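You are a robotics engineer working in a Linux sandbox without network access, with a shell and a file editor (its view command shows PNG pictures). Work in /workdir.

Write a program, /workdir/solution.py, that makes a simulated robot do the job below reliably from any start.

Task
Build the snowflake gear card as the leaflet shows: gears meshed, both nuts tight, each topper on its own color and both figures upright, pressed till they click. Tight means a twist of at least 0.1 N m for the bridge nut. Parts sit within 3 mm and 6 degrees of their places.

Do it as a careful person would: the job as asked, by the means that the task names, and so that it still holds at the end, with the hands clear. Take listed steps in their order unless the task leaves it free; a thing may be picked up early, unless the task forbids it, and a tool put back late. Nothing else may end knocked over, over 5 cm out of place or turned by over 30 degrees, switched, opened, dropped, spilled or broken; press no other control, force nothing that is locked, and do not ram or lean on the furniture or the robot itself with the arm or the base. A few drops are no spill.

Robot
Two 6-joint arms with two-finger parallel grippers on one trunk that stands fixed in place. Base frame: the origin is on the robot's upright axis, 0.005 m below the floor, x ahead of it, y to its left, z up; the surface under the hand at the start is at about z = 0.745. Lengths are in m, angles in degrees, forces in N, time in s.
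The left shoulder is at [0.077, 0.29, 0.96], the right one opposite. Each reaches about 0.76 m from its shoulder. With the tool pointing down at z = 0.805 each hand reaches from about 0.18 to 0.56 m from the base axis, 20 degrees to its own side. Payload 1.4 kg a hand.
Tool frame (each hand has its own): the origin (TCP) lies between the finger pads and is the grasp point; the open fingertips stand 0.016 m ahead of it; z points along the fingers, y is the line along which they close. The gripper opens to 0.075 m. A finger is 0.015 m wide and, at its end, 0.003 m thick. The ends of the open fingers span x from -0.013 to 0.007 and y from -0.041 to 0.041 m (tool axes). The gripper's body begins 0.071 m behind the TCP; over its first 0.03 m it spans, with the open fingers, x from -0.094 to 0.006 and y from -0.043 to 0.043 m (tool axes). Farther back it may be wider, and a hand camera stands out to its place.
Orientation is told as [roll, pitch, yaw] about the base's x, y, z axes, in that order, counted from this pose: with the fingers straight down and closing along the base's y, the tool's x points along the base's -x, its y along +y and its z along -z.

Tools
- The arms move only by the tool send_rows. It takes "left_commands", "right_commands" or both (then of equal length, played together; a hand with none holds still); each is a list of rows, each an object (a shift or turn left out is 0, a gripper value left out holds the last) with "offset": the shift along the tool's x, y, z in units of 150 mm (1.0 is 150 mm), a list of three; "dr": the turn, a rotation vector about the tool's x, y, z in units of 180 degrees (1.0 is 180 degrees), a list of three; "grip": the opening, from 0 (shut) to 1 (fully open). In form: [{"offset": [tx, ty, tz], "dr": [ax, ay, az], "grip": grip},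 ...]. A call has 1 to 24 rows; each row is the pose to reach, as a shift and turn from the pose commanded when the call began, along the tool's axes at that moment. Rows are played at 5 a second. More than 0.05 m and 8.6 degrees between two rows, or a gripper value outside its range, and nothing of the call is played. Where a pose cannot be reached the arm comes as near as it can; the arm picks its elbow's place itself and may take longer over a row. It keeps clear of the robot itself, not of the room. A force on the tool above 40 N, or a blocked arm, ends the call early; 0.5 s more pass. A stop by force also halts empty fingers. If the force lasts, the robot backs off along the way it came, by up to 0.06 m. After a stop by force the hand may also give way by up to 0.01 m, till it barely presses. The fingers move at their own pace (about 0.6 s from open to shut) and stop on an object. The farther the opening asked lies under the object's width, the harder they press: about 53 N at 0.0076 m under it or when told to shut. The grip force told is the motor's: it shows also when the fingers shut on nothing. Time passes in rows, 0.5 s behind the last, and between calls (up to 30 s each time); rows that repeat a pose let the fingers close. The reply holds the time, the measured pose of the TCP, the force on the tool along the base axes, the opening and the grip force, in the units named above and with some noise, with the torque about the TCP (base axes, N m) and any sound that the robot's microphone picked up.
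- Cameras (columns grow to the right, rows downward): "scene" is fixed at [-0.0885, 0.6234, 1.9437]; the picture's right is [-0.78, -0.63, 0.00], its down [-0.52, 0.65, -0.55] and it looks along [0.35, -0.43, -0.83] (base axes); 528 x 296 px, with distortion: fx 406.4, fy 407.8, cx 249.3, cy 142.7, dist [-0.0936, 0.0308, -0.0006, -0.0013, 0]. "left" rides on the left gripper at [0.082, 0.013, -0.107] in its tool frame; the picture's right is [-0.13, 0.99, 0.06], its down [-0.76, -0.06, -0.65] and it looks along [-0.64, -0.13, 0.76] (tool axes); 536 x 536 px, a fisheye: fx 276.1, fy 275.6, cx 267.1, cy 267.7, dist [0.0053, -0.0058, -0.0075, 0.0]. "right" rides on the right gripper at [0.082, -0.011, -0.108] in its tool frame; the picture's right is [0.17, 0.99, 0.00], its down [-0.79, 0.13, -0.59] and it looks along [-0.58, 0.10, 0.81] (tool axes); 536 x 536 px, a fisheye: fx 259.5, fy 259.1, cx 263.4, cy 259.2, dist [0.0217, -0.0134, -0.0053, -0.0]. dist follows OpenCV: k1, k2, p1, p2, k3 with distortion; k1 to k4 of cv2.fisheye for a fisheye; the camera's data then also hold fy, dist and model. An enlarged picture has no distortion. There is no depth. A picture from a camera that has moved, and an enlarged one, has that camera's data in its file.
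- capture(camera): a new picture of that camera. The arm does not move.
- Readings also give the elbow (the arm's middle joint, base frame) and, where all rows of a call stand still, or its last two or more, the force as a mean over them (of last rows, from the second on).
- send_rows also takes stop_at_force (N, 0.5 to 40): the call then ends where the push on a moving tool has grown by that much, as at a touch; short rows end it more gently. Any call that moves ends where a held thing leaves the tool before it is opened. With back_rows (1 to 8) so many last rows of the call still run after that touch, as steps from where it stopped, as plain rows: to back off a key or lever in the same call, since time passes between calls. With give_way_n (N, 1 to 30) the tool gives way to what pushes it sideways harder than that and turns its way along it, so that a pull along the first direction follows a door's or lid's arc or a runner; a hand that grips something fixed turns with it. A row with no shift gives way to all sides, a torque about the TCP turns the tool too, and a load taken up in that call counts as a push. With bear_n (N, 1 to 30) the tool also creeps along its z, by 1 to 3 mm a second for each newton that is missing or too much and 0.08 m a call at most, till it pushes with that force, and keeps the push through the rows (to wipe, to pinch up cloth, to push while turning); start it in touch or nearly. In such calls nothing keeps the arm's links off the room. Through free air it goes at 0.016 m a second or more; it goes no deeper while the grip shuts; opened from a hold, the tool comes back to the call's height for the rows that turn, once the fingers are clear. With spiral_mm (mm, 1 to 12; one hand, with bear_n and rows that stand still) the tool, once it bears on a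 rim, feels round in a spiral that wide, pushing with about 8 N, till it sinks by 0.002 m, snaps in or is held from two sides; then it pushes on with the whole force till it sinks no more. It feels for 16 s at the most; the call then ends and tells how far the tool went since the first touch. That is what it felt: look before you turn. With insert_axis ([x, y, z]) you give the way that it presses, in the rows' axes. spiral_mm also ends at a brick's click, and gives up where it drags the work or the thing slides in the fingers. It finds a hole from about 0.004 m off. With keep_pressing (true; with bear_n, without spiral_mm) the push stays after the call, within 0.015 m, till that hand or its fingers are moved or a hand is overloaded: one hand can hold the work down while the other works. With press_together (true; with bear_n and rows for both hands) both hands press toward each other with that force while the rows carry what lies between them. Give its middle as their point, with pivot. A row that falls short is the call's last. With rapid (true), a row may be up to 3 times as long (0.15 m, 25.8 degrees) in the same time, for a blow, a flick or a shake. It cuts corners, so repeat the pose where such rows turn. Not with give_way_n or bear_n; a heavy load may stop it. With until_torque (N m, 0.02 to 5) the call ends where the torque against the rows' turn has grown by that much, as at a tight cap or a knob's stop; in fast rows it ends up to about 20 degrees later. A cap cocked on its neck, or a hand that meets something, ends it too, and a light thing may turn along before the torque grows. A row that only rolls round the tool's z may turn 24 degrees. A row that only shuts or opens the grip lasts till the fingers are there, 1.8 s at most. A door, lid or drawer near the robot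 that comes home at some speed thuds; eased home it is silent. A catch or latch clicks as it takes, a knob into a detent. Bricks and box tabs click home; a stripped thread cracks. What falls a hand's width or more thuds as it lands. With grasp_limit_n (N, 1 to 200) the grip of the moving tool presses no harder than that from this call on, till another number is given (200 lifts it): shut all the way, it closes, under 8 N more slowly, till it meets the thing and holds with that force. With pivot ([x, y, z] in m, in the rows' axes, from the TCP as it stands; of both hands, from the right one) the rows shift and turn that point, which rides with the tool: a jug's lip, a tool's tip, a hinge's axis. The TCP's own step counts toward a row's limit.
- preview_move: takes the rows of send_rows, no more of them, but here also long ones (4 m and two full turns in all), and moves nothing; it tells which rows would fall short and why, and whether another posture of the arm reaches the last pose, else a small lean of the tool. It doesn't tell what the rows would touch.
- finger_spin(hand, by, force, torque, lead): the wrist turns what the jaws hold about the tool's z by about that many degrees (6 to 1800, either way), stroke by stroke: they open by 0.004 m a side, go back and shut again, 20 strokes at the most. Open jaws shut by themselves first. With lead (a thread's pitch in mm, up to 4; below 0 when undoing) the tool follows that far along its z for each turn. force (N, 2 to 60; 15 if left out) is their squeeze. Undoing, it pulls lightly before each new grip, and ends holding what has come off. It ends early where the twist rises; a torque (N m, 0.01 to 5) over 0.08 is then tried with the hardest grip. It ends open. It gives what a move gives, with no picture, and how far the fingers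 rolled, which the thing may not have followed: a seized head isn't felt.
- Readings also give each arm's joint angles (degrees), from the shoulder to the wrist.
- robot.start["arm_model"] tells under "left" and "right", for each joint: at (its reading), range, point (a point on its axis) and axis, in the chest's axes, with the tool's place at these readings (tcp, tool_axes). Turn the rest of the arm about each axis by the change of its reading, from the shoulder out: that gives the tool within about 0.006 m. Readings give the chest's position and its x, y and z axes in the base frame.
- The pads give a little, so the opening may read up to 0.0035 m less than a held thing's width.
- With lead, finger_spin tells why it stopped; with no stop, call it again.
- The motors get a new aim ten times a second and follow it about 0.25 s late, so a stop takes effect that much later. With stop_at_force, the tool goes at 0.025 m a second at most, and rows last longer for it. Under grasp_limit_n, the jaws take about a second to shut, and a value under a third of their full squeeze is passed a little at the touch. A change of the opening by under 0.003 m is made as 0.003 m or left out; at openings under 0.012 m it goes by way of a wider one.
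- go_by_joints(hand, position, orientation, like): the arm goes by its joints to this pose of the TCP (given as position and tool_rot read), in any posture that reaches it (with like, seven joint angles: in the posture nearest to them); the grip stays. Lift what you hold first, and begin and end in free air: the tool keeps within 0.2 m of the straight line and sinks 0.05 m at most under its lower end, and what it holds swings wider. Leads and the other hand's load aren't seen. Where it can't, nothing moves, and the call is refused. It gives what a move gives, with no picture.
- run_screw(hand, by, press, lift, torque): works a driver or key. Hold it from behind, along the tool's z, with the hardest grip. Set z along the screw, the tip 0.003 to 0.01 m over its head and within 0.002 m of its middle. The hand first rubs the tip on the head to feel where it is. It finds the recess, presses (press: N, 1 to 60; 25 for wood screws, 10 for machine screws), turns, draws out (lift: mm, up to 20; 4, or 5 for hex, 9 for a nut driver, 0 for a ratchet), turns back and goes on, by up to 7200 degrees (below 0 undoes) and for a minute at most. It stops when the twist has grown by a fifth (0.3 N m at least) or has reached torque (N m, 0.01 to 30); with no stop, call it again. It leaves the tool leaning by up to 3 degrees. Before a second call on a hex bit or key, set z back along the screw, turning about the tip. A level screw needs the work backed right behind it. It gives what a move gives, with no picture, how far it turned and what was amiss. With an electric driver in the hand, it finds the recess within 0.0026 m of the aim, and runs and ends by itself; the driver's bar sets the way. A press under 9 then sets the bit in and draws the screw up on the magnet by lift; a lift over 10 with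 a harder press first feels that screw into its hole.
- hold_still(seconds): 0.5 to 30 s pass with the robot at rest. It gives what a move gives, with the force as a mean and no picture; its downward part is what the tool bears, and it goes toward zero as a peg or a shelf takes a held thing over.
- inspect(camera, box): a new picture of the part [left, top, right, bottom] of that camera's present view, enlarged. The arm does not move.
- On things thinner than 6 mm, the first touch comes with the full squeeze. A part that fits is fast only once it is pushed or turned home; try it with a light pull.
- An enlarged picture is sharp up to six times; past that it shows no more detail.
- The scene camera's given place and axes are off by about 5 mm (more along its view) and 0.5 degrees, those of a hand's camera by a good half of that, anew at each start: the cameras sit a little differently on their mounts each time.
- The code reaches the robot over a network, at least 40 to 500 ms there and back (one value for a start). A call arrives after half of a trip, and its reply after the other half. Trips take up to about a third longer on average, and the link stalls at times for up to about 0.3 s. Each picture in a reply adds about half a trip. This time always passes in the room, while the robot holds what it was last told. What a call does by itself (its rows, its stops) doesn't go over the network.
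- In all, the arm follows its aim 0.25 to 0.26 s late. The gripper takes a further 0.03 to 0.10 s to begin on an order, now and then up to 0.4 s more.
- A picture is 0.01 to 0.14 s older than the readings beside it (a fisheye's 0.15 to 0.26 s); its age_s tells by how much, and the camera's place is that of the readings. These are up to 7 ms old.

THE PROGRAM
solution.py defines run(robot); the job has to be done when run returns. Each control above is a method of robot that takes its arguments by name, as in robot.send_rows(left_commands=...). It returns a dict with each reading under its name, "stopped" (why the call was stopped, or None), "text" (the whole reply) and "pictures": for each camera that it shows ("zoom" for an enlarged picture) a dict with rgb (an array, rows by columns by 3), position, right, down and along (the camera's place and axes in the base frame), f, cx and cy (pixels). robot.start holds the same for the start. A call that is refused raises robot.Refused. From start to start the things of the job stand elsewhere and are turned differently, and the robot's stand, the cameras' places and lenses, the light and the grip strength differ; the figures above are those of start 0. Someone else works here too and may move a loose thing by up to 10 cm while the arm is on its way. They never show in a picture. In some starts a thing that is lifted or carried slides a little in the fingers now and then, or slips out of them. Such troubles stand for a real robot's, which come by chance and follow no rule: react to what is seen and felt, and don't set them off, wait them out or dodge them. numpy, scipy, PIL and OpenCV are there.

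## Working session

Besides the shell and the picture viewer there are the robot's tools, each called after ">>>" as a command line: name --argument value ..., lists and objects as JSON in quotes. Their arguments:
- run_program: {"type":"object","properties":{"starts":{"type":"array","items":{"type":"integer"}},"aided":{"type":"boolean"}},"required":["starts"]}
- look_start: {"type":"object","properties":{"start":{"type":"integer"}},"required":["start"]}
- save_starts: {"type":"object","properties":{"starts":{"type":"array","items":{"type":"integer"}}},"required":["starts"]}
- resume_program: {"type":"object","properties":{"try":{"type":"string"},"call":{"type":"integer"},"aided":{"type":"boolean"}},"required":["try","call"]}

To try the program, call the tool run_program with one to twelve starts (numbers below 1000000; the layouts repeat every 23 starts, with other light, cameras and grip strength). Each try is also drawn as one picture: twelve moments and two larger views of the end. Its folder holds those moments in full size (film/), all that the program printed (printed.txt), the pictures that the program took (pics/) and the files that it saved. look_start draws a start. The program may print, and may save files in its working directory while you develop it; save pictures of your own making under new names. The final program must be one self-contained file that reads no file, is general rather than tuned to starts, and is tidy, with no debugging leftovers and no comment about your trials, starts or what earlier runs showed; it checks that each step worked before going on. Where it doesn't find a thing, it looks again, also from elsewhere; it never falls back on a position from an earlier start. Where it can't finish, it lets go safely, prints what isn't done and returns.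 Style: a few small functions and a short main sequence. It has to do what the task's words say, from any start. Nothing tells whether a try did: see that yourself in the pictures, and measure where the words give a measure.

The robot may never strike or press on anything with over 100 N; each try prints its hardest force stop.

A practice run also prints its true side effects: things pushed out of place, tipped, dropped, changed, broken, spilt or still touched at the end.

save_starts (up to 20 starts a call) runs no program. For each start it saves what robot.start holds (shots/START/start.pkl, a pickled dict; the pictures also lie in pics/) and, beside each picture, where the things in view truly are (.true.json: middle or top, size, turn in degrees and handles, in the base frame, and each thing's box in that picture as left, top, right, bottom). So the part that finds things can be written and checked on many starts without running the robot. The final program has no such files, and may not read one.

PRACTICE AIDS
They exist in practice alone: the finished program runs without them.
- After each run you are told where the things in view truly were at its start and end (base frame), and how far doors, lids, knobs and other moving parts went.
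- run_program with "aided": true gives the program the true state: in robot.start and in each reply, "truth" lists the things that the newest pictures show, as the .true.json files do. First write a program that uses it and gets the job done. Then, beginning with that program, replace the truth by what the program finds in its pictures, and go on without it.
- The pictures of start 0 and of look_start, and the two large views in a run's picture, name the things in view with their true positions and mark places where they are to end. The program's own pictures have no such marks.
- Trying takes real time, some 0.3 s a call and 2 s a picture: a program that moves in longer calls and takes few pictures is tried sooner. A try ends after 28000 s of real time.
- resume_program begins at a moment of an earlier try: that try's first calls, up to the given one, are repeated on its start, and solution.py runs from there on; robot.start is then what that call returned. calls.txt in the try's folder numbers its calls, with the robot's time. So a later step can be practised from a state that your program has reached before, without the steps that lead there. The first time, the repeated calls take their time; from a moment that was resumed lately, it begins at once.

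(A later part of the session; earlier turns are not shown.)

```bash
cd /workdir && ls -la . src tools runs && cat src/a_core.py
```

```text
.:
total 36
drwxr-xr-x  8 agent agent 4096 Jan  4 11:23 .
drwxr-xr-x 22 root  root  4096 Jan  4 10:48 ..
drwxr-xr-x  2 agent agent 4096 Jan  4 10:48 pics
drwxr-xr-x 37 agent agent 4096 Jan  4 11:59 runs
drwxr-xr-x 15 agent agent 4096 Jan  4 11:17 shots
-rw-r--r--  1 agent agent 1107 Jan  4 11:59 solution.py
drwxr-xr-x  2 agent agent 4096 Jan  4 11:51 src
drwxr-xr-x  3 agent agent 4096 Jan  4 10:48 start0
drwxr-xr-x  3 agent agent 4096 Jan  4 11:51 tools

runs:
total 148
drwxr-xr-x 37 agent agent 4096 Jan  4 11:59 .
drwxr-xr-x  8 agent agent 4096 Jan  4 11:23 ..
drwxr-xr-x  2 agent agent 4096 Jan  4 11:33 002_start0
drwxr-xr-x  3 agent agent 4096 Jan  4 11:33 003_start0
drwxr-xr-x  3 agent agent 4096 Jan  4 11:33 004_start0
drwxr-xr-x  3 agent agent 4096 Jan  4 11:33 005_start0
drwxr-xr-x  3 agent agent 4096 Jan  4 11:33 005_start1
drwxr-xr-x  3 agent agent 4096 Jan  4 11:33 005_start2
drwxr-xr-x  3 agent agent 4096 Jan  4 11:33 006_start0
drwxr-xr-x  3 agent agent 4096 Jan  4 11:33 006_start1
drwxr-xr-x  3 agent agent 4096 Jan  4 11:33 006_start2
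drwxr-xr-x  4 agent agent 4096 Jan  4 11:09 007_start0
drwxr-xr-x  4 agent agent 4096 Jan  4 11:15 008_start0
drwxr-xr-x  3 agent agent 4096 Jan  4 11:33 012_start0
drwxr-xr-x  3 agent agent 4096 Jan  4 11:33 012_start1
drwxr-xr-x  3 agent agent 4096 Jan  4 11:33 012_start10
drwxr-xr-x  3 agent agent 4096 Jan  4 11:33 012_start11
drwxr-xr-x  3 agent agent 4096 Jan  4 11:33 012_start2
drwxr-xr-x  3 agent agent 4096 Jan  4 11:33 012_start3
drwxr-xr-x  3 agent agent 4096 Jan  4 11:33 012_start4
drwxr-xr-x  3 agent agent 4096 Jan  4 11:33 012_start6
drwxr-xr-x  3 agent agent 4096 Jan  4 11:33 012_start7
drwxr-xr-x  3 agent agent 4096 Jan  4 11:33 012_start8
drwxr-xr-x  4 agent agent 4096 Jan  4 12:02 013_start0
lrwxrwxrwx  1 agent agent   10 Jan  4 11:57 014_start0 -> 013_start0
drwxr-xr-x  3 agent agent 4096 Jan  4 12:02 014_start1
drwxr-xr-x  3 agent agent 4096 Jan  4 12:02 014_start10
drwxr-xr-x  3 agent agent 4096 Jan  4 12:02 014_start11
drwxr-xr-x  3 agent agent 4096 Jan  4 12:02 014_start12
drwxr-xr-x  3 agent agent 4096 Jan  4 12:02 014_start2
drwxr-xr-x  3 agent agent 4096 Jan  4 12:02 014_start3
drwxr-xr-x  3 agent agent 4096 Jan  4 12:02 014_start4
drwxr-xr-x  3 agent agent 4096 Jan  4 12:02 014_start5
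drwxr-xr-x  3 agent agent 4096 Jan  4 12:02 014_start6
drwxr-xr-x  3 agent agent 4096 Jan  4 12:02 014_start7
drwxr-xr-x  3 agent agent 4096 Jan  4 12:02 014_start8
drwxr-xr-x  3 agent agent 4096 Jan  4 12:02 014_start9
drwxr-xr-x  4 agent agent 4096 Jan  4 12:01 015_start5

src:
total 48
drwxr-xr-x 2 agent agent  4096 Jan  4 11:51 .
drwxr-xr-x 8 agent agent  4096 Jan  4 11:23 ..
-rw-r--r-- 1 agent agent 11008 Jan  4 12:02 a_core.py
-rw-r--r-- 1 agent agent 10021 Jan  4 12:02 b_vision.py
-rw-r--r-- 1 agent agent  1673 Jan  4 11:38 c_kit.py
-rw-r--r-- 1 agent agent  2966 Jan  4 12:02 d_calib.py
-rw-r--r-- 1 agent agent  5173 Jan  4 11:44 e_bench.py

tools:
total 40
drwxr-xr-x 3 agent agent 4096 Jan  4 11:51 .
drwxr-xr-x 8 agent agent 4096 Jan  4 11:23 ..
drwxr-xr-x 2 agent agent 4096 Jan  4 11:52 __pycache__
-rw-r--r-- 1 agent agent 2586 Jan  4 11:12 card0.py
-rw-r--r-- 1 agent agent 4168 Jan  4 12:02 dev.py
-rw-r--r-- 1 agent agent 1870 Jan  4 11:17 kin.py
-rw-r--r-- 1 agent agent  679 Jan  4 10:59 mont.py
-rw-r--r-- 1 agent agent 1909 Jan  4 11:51 param.py
-rw-r--r-- 1 agent agent 2608 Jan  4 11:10 vis0.py
"""Builds the snowflake gear card.

Robot poses are in millimetres and radians. The kit is described in its own units (the card is
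220 units long); how many millimetres a unit has is measured at the start.
"""
import functools
import itertools

import cv2
import numpy as np
from numpy.linalg import inv, norm
from scipy import fft, ndimage, optimize
from scipy.spatial.transform import Rotation

DEG = np.pi / 180
X, Y, Z = np.eye(3)


class Trouble(Exception):
    """A step did not work out."""


# ---------------------------------------------------------------- geometry

def frame(shift=(0, 0, 0), turn=(0, 0, 0)):
    pose = np.eye(4)
    pose[:3, :3] = cv2.Rodrigues(np.array(turn, float))[0]
    pose[:3, 3] = shift
    return pose


def apply(pose, points):
    return np.asarray(points, float) @ pose[:3, :3].T + pose[:3, 3]


def apply_each(poses, points):
    return points @ np.swapaxes(poses[..., :3, :3], -1, -2) + poses[..., None, :3, 3]


def rotvec(pose):
    return Rotation.from_matrix(pose[:3, :3]).as_rotvec()


def yaw(pose):
    return np.arctan2(pose[1, 0] - pose[0, 1], pose[0, 0] + pose[1, 1])


def tilt(pose):
    return np.arccos(min(1, pose[2, 2]))


def wrap(angle, period=2 * np.pi):
    return (angle + period / 2) % period - period / 2


def between(a, b, share):
    """The pose that share of the straight way from a to b."""
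    step = inv(a) @ b
    return a @ frame(step[:3, 3] * share, rotvec(step) * share)


def hand_pose(point, heading, lean):
    """Jaws level, the camera looking along heading, the fingers leaning that way by lean."""
    return frame(point, Z * heading) @ frame(turn=Y * (np.pi - lean))


# ---------------------------------------------------------------- arms

LINKS = [((0, 0, 0), Z), ((20, 0, 0), Y), ((0, 0, 264), Y), ((245, 0, 60), Y), ((0, 0, -73.9), X), ((0, 0, 0), Z)]
TOOL = frame((-44.5, 0, -166.4), Y * np.pi)
JOINT_RANGE = np.array([[-140, -85, -55, -175, -85, -116], [140, 110, 83, -3, 85, 116]]) * DEG
STIFFNESS = np.array([80, 80, 80, 10, 10, 10]) * 1e3      # N mm per radian
FRICTION = np.array([.25, .8, .45, .36, .35, .32]) * DEG  # how far a joint trails its command
SAG = np.array([0, .1, .05, .04, 0, 0]) * DEG


class Arm:
    """One arm. `q` are the joints as read, `aim` as commanded; `pose` is where the hand truly is."""

    def __init__(self, robot, name):
        self.robot, self.name = robot, name
        self.side = 1 if name == "left" else -1
        self.shoulder = np.array([60, 300 * self.side, 960.])
        self.errors = np.zeros((3, 6))                    # per joint: offset, flex, backlash
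        self.slack, self.drift, self.fade = np.zeros(6), np.zeros(3), 50
        self.q = self.aim = self.joints(self.read_pose(robot.start))
        self.in_step = False
        self.read(robot.start)
        self.mount = self.told_mount = inv(self.read_pose(robot.start)) @ camera_pose(robot.start["pictures"][name])

    def chain(self, q, jacobian=True):
        """The hand's pose, and the Jacobian, at joints q."""
        pose, points, axes = frame(self.shoulder), [], []
        for (shift, axis), angle in zip(LINKS, q):
            pose = pose @ frame(shift, axis * angle)
            points.append(pose[:3, 3])
            axes.append(pose[:3, :3] @ axis)
        pose = pose @ TOOL
        return (pose, np.c_[np.cross(axes, pose[:3, 3] - points), axes].T) if jacobian else pose

    def joints(self, poses):
        """The joints that give a pose, or each of many; NaN beyond the arm's length."""
        wrist = np.moveaxis(poses @ inv(TOOL), (-2, -1), (0, 1))
        x, y, z = (wrist[n, 3] - self.shoulder[n] for n in range(3))
        swing = np.arctan2(y, x)
        outward = wrist[0] * np.cos(swing) + wrist[1] * np.sin(swing)
        across = wrist[1] * np.cos(swing) - wrist[0] * np.sin(swing)
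        pitch = np.arctan2(outward[2], wrist[2, 2])
        out, up = np.hypot(x, y) - 20 + 73.9 * np.sin(pitch), z + 73.9 * np.cos(pitch)
        fore = np.hypot(245, 60)
        cosine = (out ** 2 + up ** 2 - 264 ** 2 - fore ** 2) / (2 * 264 * fore)
        bend = np.arccos(np.where(abs(cosine) < 1, cosine, np.nan))
        lift = np.arctan2(out, up) - np.arctan2(fore * np.sin(bend), 264 + fore * cosine)
        elbow = bend - np.arctan2(245, 60)
        return np.stack([swing, lift, elbow, pitch - lift - elbow, -np.arcsin(np.clip(across[2], -1, 1)),
                         np.arctan2(across[0], across[1])], -1)

    def error_terms(self, q, slack):
        """What each joint's offset, flex under the hand's weight and backlash are multiplied by."""
        pose, jacobian = self.chain(q)
        lever = -jacobian.T @ np.r_[Z, np.cross(pose[:3, :3] @ (-40, 0, -120), Z)] / 500
        return np.array([np.ones(6), lever, slack])

    def drift_at(self, q):
        """The hand lies a fixed way from where its joints put it, but less so as the elbow straightens."""
        outward = abs(self.drift[0] * np.cos(q[..., :1]) + self.drift[1] * np.sin(q[..., :1])) + 1e-6
        return self.drift * np.minimum(1, self.fade * np.sin((q[..., 2:3] + 1.33) / 2) / outward)

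    def true_pose(self, q, terms=None):
        terms = self.error_terms(q, self.slack) if terms is None else terms
        return frame(self.drift_at(q)) @ self.chain(q + (self.errors * terms).sum(0), False)

    @property
    def pose(self):
        return self.true_pose(self.q)

    def readings(self, poses, error):
        drift, moved = self.drift, poses.copy()
        for _ in range(8):
            moved[..., :3, 3] = poses[..., :3, 3] - drift
            q = self.joints(moved) - error
            drift, before = self.drift_at(q), drift
            if not (abs(drift - before) > .02).any():
                break
        return q

    def solve(self, pose):
        """The joint readings at which the hand is truly at a pose."""
        q = self.readings(pose, np.array([1, .5, 0]) @ self.errors)
        return self.readings(pose, (self.errors * self.error_terms(q, self.slack)).sum(0)) if np.isfinite(q).all() else q

    def margin(self, poses):
        """How far the joints stay from their limits at each pose; negative where it is out of reach."""
        q = self.readings(poses, np.array([1, .5, 0]) @ self.errors)
        return np.nan_to_num(np.minimum(q - JOINT_RANGE[0], JOINT_RANGE[1] - q).min(-1), nan=-1)

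    def read_pose(self, reply):
        turn = Rotation.from_euler("xyz", reply[self.name + "_tool_rot"], degrees=True).as_rotvec()
        return frame(np.multiply(reply[self.name + "_position"], 1000), turn) @ frame(turn=Y * np.pi)

    def note(self, pose):
        q = self.joints(pose)
        self.q, self.slack = q, np.clip(self.slack + (q - self.q) / (.2 * DEG), -1, 1)

    def read(self, reply):
        self.note(self.read_pose(reply))
        self.reply, self.width = reply, reply[self.name + "_gripper_width"] * 1000
        return reply

    def resync(self, aim):
        """Commands an absolute pose, so that the commanded pose is known again."""
        pose = self.chain(aim, False)
        angles = Rotation.from_matrix((pose @ frame(turn=Y * np.pi))[:3, :3]).as_euler("xyz", degrees=True)
        self.read(self.robot.go_by_joints(hand=self.name, position=(pose[:3, 3] / 1000).tolist(),
                                          orientation=angles.tolist()))
        self.aim, self.in_step = aim, True

    def play(self, aims, opening=None, **options):
        """Commands the joint aims, five a second."""
        for first in range(0, len(aims), 24):
            batch, origin = aims[first:first + 24], inv(self.chain(self.aim, False))
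            steps = [origin @ self.chain(aim, False) for aim in batch]
            grip = {} if opening is None else {"grip": float(np.clip(opening / 75, 0, 1))}
            rows = [{"offset": (s[:3, 3] / 150).round(9).tolist(), "dr": (rotvec(s) / np.pi).round(9).tolist(), **grip}
                    for s in steps]
            reply = self.read(self.robot.send_rows(**{self.name + "_commands": rows}, **options))
            self.aim = batch[-1]
            if reply["stopped"]:
                self.aim, self.in_step = self.q, False
                raise Trouble(reply["stopped"])

    def follow(self, path, push=(0, 0, 0), rest=1, **options):
        """Runs through joint readings, leading each joint by its friction and pushing with a force (N)."""
        aims, last, lead = [], self.q, np.zeros(6)
        for n, q in enumerate(path):
            lead = np.clip(lead + (q - last) / (.03 * DEG), -1, 1)
            load = self.chain(q)[1][:3].T @ push / STIFFNESS * (n + 1) / len(path)
            aims.append(q + lead * FRICTION - SAG + load)
            last = q
        if not np.isfinite(aims).all():
            raise Trouble("out of reach")
        self.play(aims + aims[-1:] * rest, **options)

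    def swing(self, pose, lift=lambda pose: 0, **options):
        """Goes to a pose, all joints together; lift tells by how much to raise each pose on the way."""
        q = self.solve(pose)
        if not np.isfinite(q).all():
            raise Trouble("out of reach")
        way = [self.true_pose(self.q + (q - self.q) * s) for s in np.linspace(0, 1, 30)]
        way = np.array([self.q] + [self.solve(frame(Z * lift(step)) @ step) for step in way] + [q])
        way = way[np.isfinite(way).all(1)]
        speeds = np.array([self.chain(a)[1] @ (b - a) for a, b in zip(way, way[1:])])
        rows = np.r_[0, np.cumsum(np.maximum(norm(speeds[:, :3], axis=1) / 20, norm(speeds[:, 3:], axis=1) / (4 * DEG)))]
        times = eased(int(rows[-1]) + 2) * rows[-1]
        self.follow(np.transpose([np.interp(times, rows, joint) for joint in way.T]), **options)

    def glide(self, pose, pace=8, **options):
        """Goes to a pose along a straight line, by about pace mm a row."""
        here = self.pose
        step = inv(here) @ pose
        count = int(max(norm(step[:3, 3]) / pace, norm(rotvec(step)) / (4 * DEG))) + 2
        shift = self.q - self.solve(here)
        self.follow([self.solve(between(here, pose, s)) + shift for s in eased(count)], **options)

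    def shot(self, picture):
        self.note(camera_pose(picture) @ inv(self.told_mount))
        return Shot(picture, self)

    def look(self):
        return self.shot(self.robot.capture(camera=self.name)["pictures"][self.name])

    def zoom(self, point, radius):
        """An enlarged picture of what lies within radius of a point."""
        lens = Shot(self.robot.start["pictures"][self.name], self)
        centre = apply(inv(lens.pose), point)
        pixels = lens.project(centre + radius * np.array([X, -X, Y, -Y]))
        half = np.clip(np.ptp(pixels, axis=0).max() / 2, 45, 200)
        middle = np.clip(pixels.mean(0), half, np.array(lens.rgb.shape[1::-1]) - half - 1)
        box = np.r_[middle - half, middle + half].astype(int).tolist()
        return self.shot(self.robot.inspect(camera=self.name, box=box)["pictures"]["zoom"])


def eased(count):
    return (1 - np.cos(np.arange(1, count + 1) * np.pi / count)) / 2
```

```bash
cd /workdir && cat src/b_vision.py src/c_kit.py
```

```text
# ---------------------------------------------------------------- pictures

FINGER = np.array([(7, -.5, 15), (-3, -.5, 15), (7, 3, 15), (-3, 3, 15), (7, 23, -53), (7, 0, -70),
                   (-60, 0, -60), (-60, 12, -60)])


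def camera_pose(picture):
    axes = np.array([picture["right"], picture["down"], picture["along"]]).T
    return frame(np.multiply(picture["position"], 1000), Rotation.from_matrix(axes).as_rotvec())


class Shot:
    """A picture from a hand camera, with the arm's state when it was taken."""

    def __init__(self, picture, arm):
        self.arm, self.q, self.width = arm, arm.q, arm.width
        self.terms = arm.error_terms(arm.q, arm.slack)
        self.rgb = picture["rgb"]
        self.focal = np.array([picture["f"], picture.get("fy", picture["f"])])
        self.centre = np.array([picture["cx"], picture["cy"]])
        self.bend = np.r_[picture["dist"][::-1], 1] if picture.get("model") == "fisheye" else None
        self.clear = None

    @property
    def pose(self):
        return self.arm.true_pose(self.q, self.terms) @ self.arm.mount

    def project(self, points):
        """Pixels of points given in the camera's frame."""
        if self.bend is None:
            return points[..., :2] / np.maximum(points[..., 2:], 1) * self.focal + self.centre
        off_axis = norm(points[..., :2], axis=-1, keepdims=True) + 1e-9
        angle = np.minimum(np.arctan2(off_axis, points[..., 2:]), 1.4)
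        return points[..., :2] / off_axis * angle * np.polyval(self.bend, angle ** 2) * self.focal + self.centre

    def shows(self, pixels):
        """Which pixels lie in the picture and not on the hand itself."""
        if self.clear is None:
            self.clear = self.unhidden()
        column, row = np.moveaxis(np.clip(pixels, 0, np.array(self.clear.shape[::-1]) - 1).round().astype(int), -1, 0)
        return self.clear[row, column] > 0

    def unhidden(self):
        clear = np.zeros(self.rgb.shape[:2], np.uint8)
        clear[1:-1, 1:-1] = 1
        if self.bend is not None:
            rows, columns = np.indices(clear.shape)
            clear[np.hypot(columns - self.centre[0], rows - self.centre[1]) > 1.06 * self.focal[0]] = 0
        solids = [(FINGER + Y * self.width / 2) * (1, side, 1) for side in (1, -1)]
        for solid in solids + [list(itertools.product((7, -94), (55, -55), (-66, -160)))]:
            pixels = self.project(apply(inv(self.arm.mount), solid))
            cv2.fillConvexPoly(clear, cv2.convexHull(pixels.astype(np.int32)), 0)
        return cv2.erode(clear, np.ones((7, 7), np.uint8))

    def colours(self, pixels):
        return cv2.remap(self.rgb, pixels.astype(np.float32), None, cv2.INTER_CUBIC,
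                         borderMode=cv2.BORDER_REPLICATE).astype(np.float32)

    def flattened(self, plane, xs, ys):
        """The picture laid onto a plane (a pose in the camera's frame), and where that is seen."""
        pixels = self.project(apply(plane, np.stack(np.meshgrid(xs, ys, 0), -1)[:, :, 0]))
        return self.colours(pixels), self.shows(pixels)


# ---------------------------------------------------------------- edge models
# An edge sample is a row of: point, direction along the edge, and the way the colour changes across
# it from its left to its right as the camera sees it (zero where any change will do).

ANY, DARKER = (0, 0, 0), (-.58, -.58, -.58)


def polyline(corners, z=0, change=ANY, step=1.0, closed=True):
    corners = np.array(corners, float)
    if corners.shape[1] == 2:
        corners = np.c_[corners, np.full(len(corners), z)]
    samples = []
    for a, b in list(zip(corners, np.roll(corners, -1, 0)))[:None if closed else -1]:
        count = max(1, round(norm(b - a) / step))
        samples += [np.r_[a + (b - a) * (n + .5) / count, (b - a) / norm(b - a), change] for n in range(count)]
    return np.array(samples)


def circle(radius, z, change=ANY, centre=(0, 0), step=1.0):
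    angles = np.linspace(0, 2 * np.pi, int(2 * np.pi * radius / step), endpoint=False)
    c, s, zero = np.cos(angles), np.sin(angles), 0 * angles
    return np.c_[centre[0] + radius * c, centre[1] + radius * s, zero + z, -s, c, zero, np.tile(change, (len(c), 1))]


def flanks(post, eye):
    """The two upright outlines of a cylinder (x, y, radius, foot, top) seen from eye."""
    x, y, radius, foot, top = post
    toward = np.arctan2(eye[1] - y, eye[0] - x)
    spread = np.arccos(min(1, radius / np.hypot(eye[0] - x, eye[1] - y)))
    return np.array([(x + radius * np.cos(a), y + radius * np.sin(a), z, 0, 0, 1, *ANY)
                     for a in (toward - spread, toward + spread) for z in np.arange(foot + .5, top, .8)]).reshape(-1, 9)


def behind(points, posts, eye):
    """Which points the cylinders hide from eye."""
    hidden = np.zeros(len(points), bool)
    ray = eye - points
    for x, y, radius, foot, top in posts:
        low, high = ((level - points[:, 2]) / np.maximum(ray[:, 2], 1e-6) for level in (foot, top))
        offset = points[:, :2] - (x, y)
        nearest = np.clip(-(offset * ray[:, :2]).sum(1) / (ray[:, :2] ** 2).sum(1), np.maximum(low, 0), high)
        hidden |= (high > 1e-4) & (norm(offset + nearest[:, None] * ray[:, :2], axis=1) < radius - .05)
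    return hidden


class Shape:
    """Edge samples, cylinders whose outlines count as edges too, and cylinders that only hide."""

    def __init__(self, edges, posts=(), covers=()):
        self.edges, self.posts, self.covers = np.vstack(edges), list(posts), list(covers)

    def seen_from(self, eye):
        samples = np.vstack([self.edges] + [flanks(post, eye) for post in self.posts])
        return samples[~behind(samples[:, :3], self.posts + self.covers, eye)]


def find_edges(shot, pose, samples, reach):
    """Searches across each sample, up to reach pixels.

    Returns the edge's pixel, its normal, its strength, and how much it brightens along the normal (-1 to 1).
    """
    pixels = shot.project(apply(pose, samples[:, :3]))
    along = shot.project(apply(pose, samples[:, :3] + .01 * samples[:, 3:6])) - pixels
    normals = along[:, ::-1] * (-1, 1) / (norm(along, axis=1, keepdims=True) + 1e-12)
    steps = np.arange(-reach - 3, reach + 3.1, .5)
    profile = shot.colours(pixels[:, None] + steps[:, None] * normals[:, None])
    slope = ndimage.gaussian_filter1d(profile, 1.8, axis=1, order=1)
    change, rows = samples[:, None, 6:], np.arange(len(samples))
    response = np.where(change.any(2), (slope * change).sum(2), norm(slope, axis=2))
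    peaks = np.maximum(response, 0) * (response == ndimage.maximum_filter1d(response, 3, axis=1))
    best = np.argmax((np.sqrt(peaks) * np.exp(-(steps / reach) ** 2 / 2))[:, 5:-5], 1) + 5
    a, b, c = (response[rows, best + n] for n in (-1, 0, 1))
    found = steps[best] + np.clip((a - c) / (a - 2 * b + c - 1e-9), -1, 1) / 4
    before, after = (profile[rows, best + n].mean(1) + 10 for n in (-5, 5))
    return pixels + found[:, None] * normals, normals, peaks[rows, best], (after - before) / (after + before)


def fit(shot, shape, pose, unit, reaches, spread=(50, 50, 50, 1, 1, 1), own_hand=False):
    """Moves a shape's pose (in the camera's frame) onto the picture's edges.

    spread tells how far the pose given may be off along and about its own axes. Bright areas bleed into
    dark ones; by how much is fitted too. Returns the pose and the share of the edges in view that were met.
    """
    first, size, bleed = pose, np.diag([unit, unit, unit, 1]), 0
    prior, sharp = 1 / np.square([*spread, .5]), .5 if shot.bend is not None else 1.
    for reach in reaches:
        samples = shape.seen_from(inv(pose)[:3, 3] / unit)
        samples = samples[shot.shows(shot.project(apply(pose @ size, samples[:, :3]))) | own_hand]
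        if len(samples) < 20:
            return first, 0
        edge, normals, strength, rise = find_edges(shot, pose @ size, samples, reach)
        points = samples[:, :3] * unit

        def misses(shift=0):
            return ((shot.project(apply(pose, points + shift)) - edge) * normals).sum(1) - (bleed + .3) * rise

        pull = np.stack([misses(.01 * axis) - misses() for axis in (X, Y, Z)], 1) / .01
        jacobian = np.c_[pull, np.cross(points, pull), -rise]
        for width in (reach, reach / 2, max(reach / 4, sharp)):
            miss, moved = misses(), inv(first) @ pose
            weight = np.clip(strength / 4, 0, 1) / (1 + (miss / width) ** 2) ** 2 / (sharp + reach / 4) ** 2
            step = np.linalg.solve(jacobian.T * weight @ jacobian + np.diag(prior),
                                   -jacobian.T @ (weight * miss) - prior * np.r_[moved[:3, 3], rotvec(moved), bleed])
            pose, bleed = pose @ frame(step[:3], step[3:6]), bleed + step[6]
    return pose, np.mean((np.abs(misses()) < sharp) & (strength > 1))


def edge_field(shot, plane, unit, half):
    """The picture's edges on a plane, one cell a unit, as complex numbers of twice their angle."""
    spots = (np.arange(-2 * half, 2 * half) - .5) / 2 * unit
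    flat, seen = shot.flattened(inv(shot.pose) @ plane, spots, spots)
    flat = cv2.GaussianBlur(np.log(flat + 25), None, .8)
    slope = cv2.Sobel(flat, -1, 1, 0) + 1j * cv2.Sobel(flat, -1, 0, 1)
    field = -(slope ** 2).sum(2) / ((abs(slope) ** 2).sum(2) + .15) * seen
    return field.reshape(2 * half, 2, 2 * half, 2).mean((1, 3))


def matches(field, edges, period):
    """How well edges on a plane match an edge field at each cell, and at which angle."""
    spectrum, scores = fft.fft2(field), []
    angles = np.linspace(0, period, int(period * norm(edges[:, :2], axis=1).mean() / 1.3) + 1, endpoint=False)
    for angle in angles:
        spots, along = ((edges[:, n] + 1j * edges[:, n + 1]) * np.exp(1j * angle) for n in (0, 3))
        pattern = np.zeros_like(field)
        np.add.at(pattern, (spots.imag.round().astype(int), spots.real.round().astype(int)), along ** 2 / len(edges))
        scores.append(fft.ifft2(spectrum * fft.fft2(pattern).conj()).real)
    return np.max(scores, 0), angles[np.argmax(scores, 0)]


# ---------------------------------------------------------------- the kit, in its own units

def snow_line(u):
    return -10.5 + 3.15 * np.cos(u * 3 * np.pi / 220)


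def card_edges():
    rim = polyline([(-110, -52.57), (110, -52.57), (110, 52.57), (-110, 52.57)], change=DARKER, step=1.5)
    rim[rim[:, 1] > -10.5, 6:] = (.7, 0, -.7)
    u = np.linspace(108, -108, 140)
    return [rim, polyline(np.c_[u, snow_line(u)], change=(-.7, -.7, 0), step=2, closed=False)]


def card_guess(shot, unit):
    """Where the card's blue sky over white snow best matches the picture (camera's frame)."""
    xs, ys, height = np.arange(250, 800, 3), np.arange(-350, 350, 3), 755
    flat, seen = shot.flattened(inv(shot.pose) @ frame(Z * height), xs, ys)
    red, green, blue = np.moveaxis(np.log(flat + 4), 2, 0)
    sky = np.clip((blue - red - .05) / .1, 0, 1) * seen
    snow = np.clip((green - 4.5) / .4, 0, 1) * (red - green < .12) * (1 - sky) * seen
    x, y = np.meshgrid(*[np.arange(-60, 61) * 3 / unit] * 2)
    matches = []
    for angle in np.arange(-120, -59, 3) * DEG:
        u, v = x * np.cos(angle) + y * np.sin(angle), y * np.cos(angle) - x * np.sin(angle)
        inside, near = (abs(u) < 110) & (abs(v) < 52.57), (abs(u) < 125) & (abs(v) < 65)
        score = sum(cv2.filter2D(image, -1, np.float32(2 * (inside & area) - near), borderType=cv2.BORDER_CONSTANT)
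                    for image, area in ((sky, v > snow_line(u)), (snow, v < snow_line(u))))
        _, best, _, (column, row) = cv2.minMaxLoc(score)
        matches.append((best, xs[column], ys[row], angle))
    _, x, y, angle = max(matches)
    return inv(shot.pose) @ frame((x, y, height), Z * angle)
```

```bash
cd /workdir && cat src/d_calib.py src/e_bench.py
```

```text
# ---------------------------------------------------------------- calibration

FINGER_OUTLINE = [[(6.5, 21.2, -46.7), (6.5, 9.5, -18.7)], [(6.5, 6.6, -8.7), (6.5, 3, 11.3)],
                  [(6.5, 2.2, 13.9), (6.5, 1, 13.9)], [(4.5, .1, 14.3), (-.5, .1, 14.3)],
                  [(-4.5, -.7, 11.3), (-29.5, -.65, -22.7)]]
MID_POSTURE = np.array([0, 18, 18, -36, 0, 0]) * DEG
USUAL_ERRORS = np.array([[0, -1, -.5, 0, 0, 0], [0, .9, 1.1, 1.2, 1.8, 0], [-.17, 0, 0, 0, -.07, -.05]]) * DEG
ERROR_SPREAD = np.array([[1, .7, .7, 3, 2, 2], [.1, .4, .5, .6, .6, .1], [.03, .03, .03, .05, .03, .03]]) * DEG


def find_fingers(arm, shots):
    """Corrects the camera's place on the hand by the open fingers, which stand still in all pictures."""
    blend = Shot(arm.robot.start["pictures"][arm.name], arm)
    blend.rgb = np.mean([shot.rgb for shot in shots], 0).astype(np.uint8)
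    fingers = Shape([polyline((np.add(line, Y * arm.width / 2) * (1, side, 1))[::side], change=np.negative(DARKER),
                              step=norm(np.subtract(*line)) / 14, closed=False)
                     for line in FINGER_OUTLINE for side in (1, -1)])
    fits = [fit(blend, fingers, frame(shift) @ inv(arm.told_mount), 1, (14, 10, 6, 4, 2, 2), (6, 6, 6, 1e-4, 1e-4, 1e-4), True)
            for shift in itertools.product((-4, 4), (-4, 0, 4), [0])]
    arm.mount = inv(max(fits, key=lambda found: found[1])[0])


def set_errors(arm, mount, x):
    """Gives the arm the errors x, each counted in its usual spread."""
    arm.errors, arm.drift = USUAL_ERRORS + ERROR_SPREAD * x[:18].reshape(3, 6), np.zeros(3)
    arm.drift = (arm.chain(MID_POSTURE, False) - arm.true_pose(MID_POSTURE))[:3, 3] + 5 * x[18:21]
    arm.mount, arm.fade = frame(turn=x[21:24] * .3 * DEG) @ mount, 48 * np.exp(x[24] / 4)


def solve_errors(arms, views, unit):
    """Fits the arms' errors, the card's pose and its size to views (shot, card's pose in the camera's frame)."""
    mounts, first = [arm.mount for arm in arms], views[0][0].pose @ views[0][1]

    def card(x):
        return frame(first[:3, 3] + 5 * x[:3], Z * (yaw(first) + x[3] * DEG))

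    @functools.lru_cache(4)
    def arm_misses(n, x):
        set_errors(arms[n], mounts[n], (x := np.array(x))[5:])
        gaps = inv(card(x)) @ [shot.pose @ frame(seen[:3, 3] * x[4] / 100) @ seen for shot, seen in views if shot.arm is arms[n]]
        return np.c_[gaps[:, :3, 3] / .6, Rotation.from_matrix(gaps[:, :3, :3]).as_rotvec() / (.15 * DEG)]

    def misses(x):
        return np.vstack([arm_misses(n, (*x[:5], *own)) for n, own in enumerate(x[5:].reshape(2, -1))])

    x = np.zeros(55)
    for loss, scale in (("soft_l1", 20), ("cauchy", 3)):
        x = optimize.least_squares(lambda x: np.r_[misses(x).ravel(), x[5:]], x, loss=loss, f_scale=scale,
                                   max_nfev=15, ftol=.003, x_scale=10).x
    arm_misses.cache_clear()
    return card(x), unit * (1 + x[4] / 100), norm(misses(x)[:, :3], axis=1) * .6


# ---------------------------------------------------------------- the work place

def hand_points(arm, opening):
    """Points on the fingers, the gripper's body and the camera, in the tool's frame."""
    points = []
    for z in (15, 11, 6, 0, -8, -18, -30, -45, -60):
        back, thick = np.interp(z, (-60, 15), (-60, -3)), np.interp(z, (-70, -47, -19, 11), (25, 21, 9.5, 3))
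        points += [(x, side * (opening / 2 + y), z) for x in np.linspace(back, 7, 4) for y in (0, thick) for side in (1, -1)]
    points += itertools.product((6, -44, -94), (-48, 0, 48), (-71, -130))
    ball = np.array([way for way in itertools.product((-1, 0, 1), repeat=3) if any(way)])
    return np.vstack([points, arm.mount[:3, 3] + 24 * ball / norm(ball, axis=1, keepdims=True)])


def gap(points, solid):
    """How far points lie outside an upright cylinder (x, y, radius, foot, top), stretched by a half length and width."""
    x, y, radius, foot, top, *stretch = solid
    flat = abs(points[..., :2] - (x, y)) - (stretch or 0)
    side = norm(np.maximum(flat, 0), axis=-1) + np.minimum(flat.max(-1), 0) - radius
    return np.maximum(side, np.maximum(foot - points[..., 2], points[..., 2] - top))


class Bench:
    """The arms, the card and the parts, as far as they are known."""

    def __init__(self, robot):
        self.robot, self.arms = robot, [Arm(robot, "left"), Arm(robot, "right")]
        self.card, self.unit, self.parts, self.working = None, 1.3, [], None

    def leaflet_gap(self, points):
        """How far points stay from the space behind the card, where the leaflet stands."""
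        board = self.card @ frame(Y * 145, X * -12 * DEG)
        return gap(apply(inv(board), points), (0, 200, 0, -100, 400, 285, 200)).min(-1)

    def free_air(self, arm, poses):
        """Which poses the arm reaches while it keeps off the leaflet and the robot's trunk."""
        points = apply_each(poses, hand_points(arm, 75))
        trunk = gap(points, (0, 0, 0, 0, 900, 150, 520)).min(-1)
        return (arm.margin(poses) > 3 * DEG) & (trunk > 10) & (self.leaflet_gap(points) > 10)

    def park(self, arm):
        arm.swing(hand_pose((300, 420 * arm.side, 960), 25 * DEG * arm.side, 0))

    def travel(self, arm, pose, **options):
        if self.working not in (None, arm):
            self.park(self.working)
        self.working = arm
        arm.swing(pose, **options)

    def nearest_arm(self, point):
        return min(self.arms, key=lambda arm: norm(arm.shoulder - point))

    def overlook(self, arm, point, distance, turn=0, lean=0, ahead=8 * DEG):
        """Points the camera at a point, from as near the given lean and turn (from the arm's direction) as it can."""
        toward = np.arctan2(*(point - arm.shoulder)[1::-1])
        sight = frame(-arm.mount[:3, 3] * (1, 0, 1) - distance * np.array([-np.sin(ahead), 0, np.cos(ahead)]))
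        changes = sorted(itertools.product(range(-90, 91, 10), range(-50, 60, 5)), key=lambda c: np.hypot(c[0] / 2, c[1]))
        poses = np.array([hand_pose(point, toward + turn + a * DEG, lean + b * DEG) for a, b in changes]) @ sight
        fit_for_use = self.free_air(arm, poses) & (apply_each(poses, hand_points(arm, 75))[..., 2].min(-1) > self.card[2, 3] + 50)
        if not fit_for_use.any():
            raise Trouble("no place to look from")
        self.travel(arm, poses[fit_for_use][0], opening=75)


def calibrate(bench):
    """Finds the card, and from many views of it its size and how each arm truly moves."""
    for arm in bench.arms:
        arm.resync(arm.solve(hand_pose((300, 420 * arm.side, 960), 25 * DEG * arm.side, 0)))
    views = []
    for arm in bench.arms:
        shots = []
        for n, (u, distance, turn, lean, ahead) in enumerate(CARD_VIEWS):
            if bench.card is None:
                bench.travel(arm, hand_pose((400 + 10 * n, (60 - 10 * n) * arm.side, 930), -25 * DEG * arm.side, 20 * DEG))
            else:
                point = apply(bench.card, X * u * arm.side)
                bench.overlook(arm, point, distance, turn * DEG * arm.side, lean * DEG, ahead * DEG)
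            shots.append(shot := arm.look())
            guesses = [card_guess(shot, bench.unit)] + ([] if bench.card is None else [inv(shot.pose) @ bench.card])
            seen, share = max((fit(shot, Shape(card_edges()), guess, bench.unit, (24, 16, 12, 8, 4, 2, 2))
                               for guess in guesses), key=lambda found: found[1])
            if share > .6 and tilt(shot.pose @ seen) < 12 * DEG:
                views.append((shot, seen))
                bench.card = frame((shot.pose @ seen)[:3, 3], Z * yaw(shot.pose @ seen))
        find_fingers(arm, shots)
    if len(views) < len(CARD_VIEWS):
        raise Trouble("the card is not to be seen")
    bench.card, bench.unit, misses = solve_errors(bench.arms, views, bench.unit)
    return misses


CARD_VIEWS = [(0, 300, 0, 20, 10), (0, 280, 0, 0, 5), (-60, 260, 50, 0, 10), (-60, 240, -50, 0, 10), (-90, 220, 0, 0, 20),
              (-60, 200, 30, 25, 22), (-20, 200, 0, 30, 20), (20, 210, -20, 35, 18), (-40, 210, -50, 30, 15),
              (-60, 240, -80, 15, 10), (-80, 240, 80, 10, 10), (30, 240, 20, 20, 15)]
```

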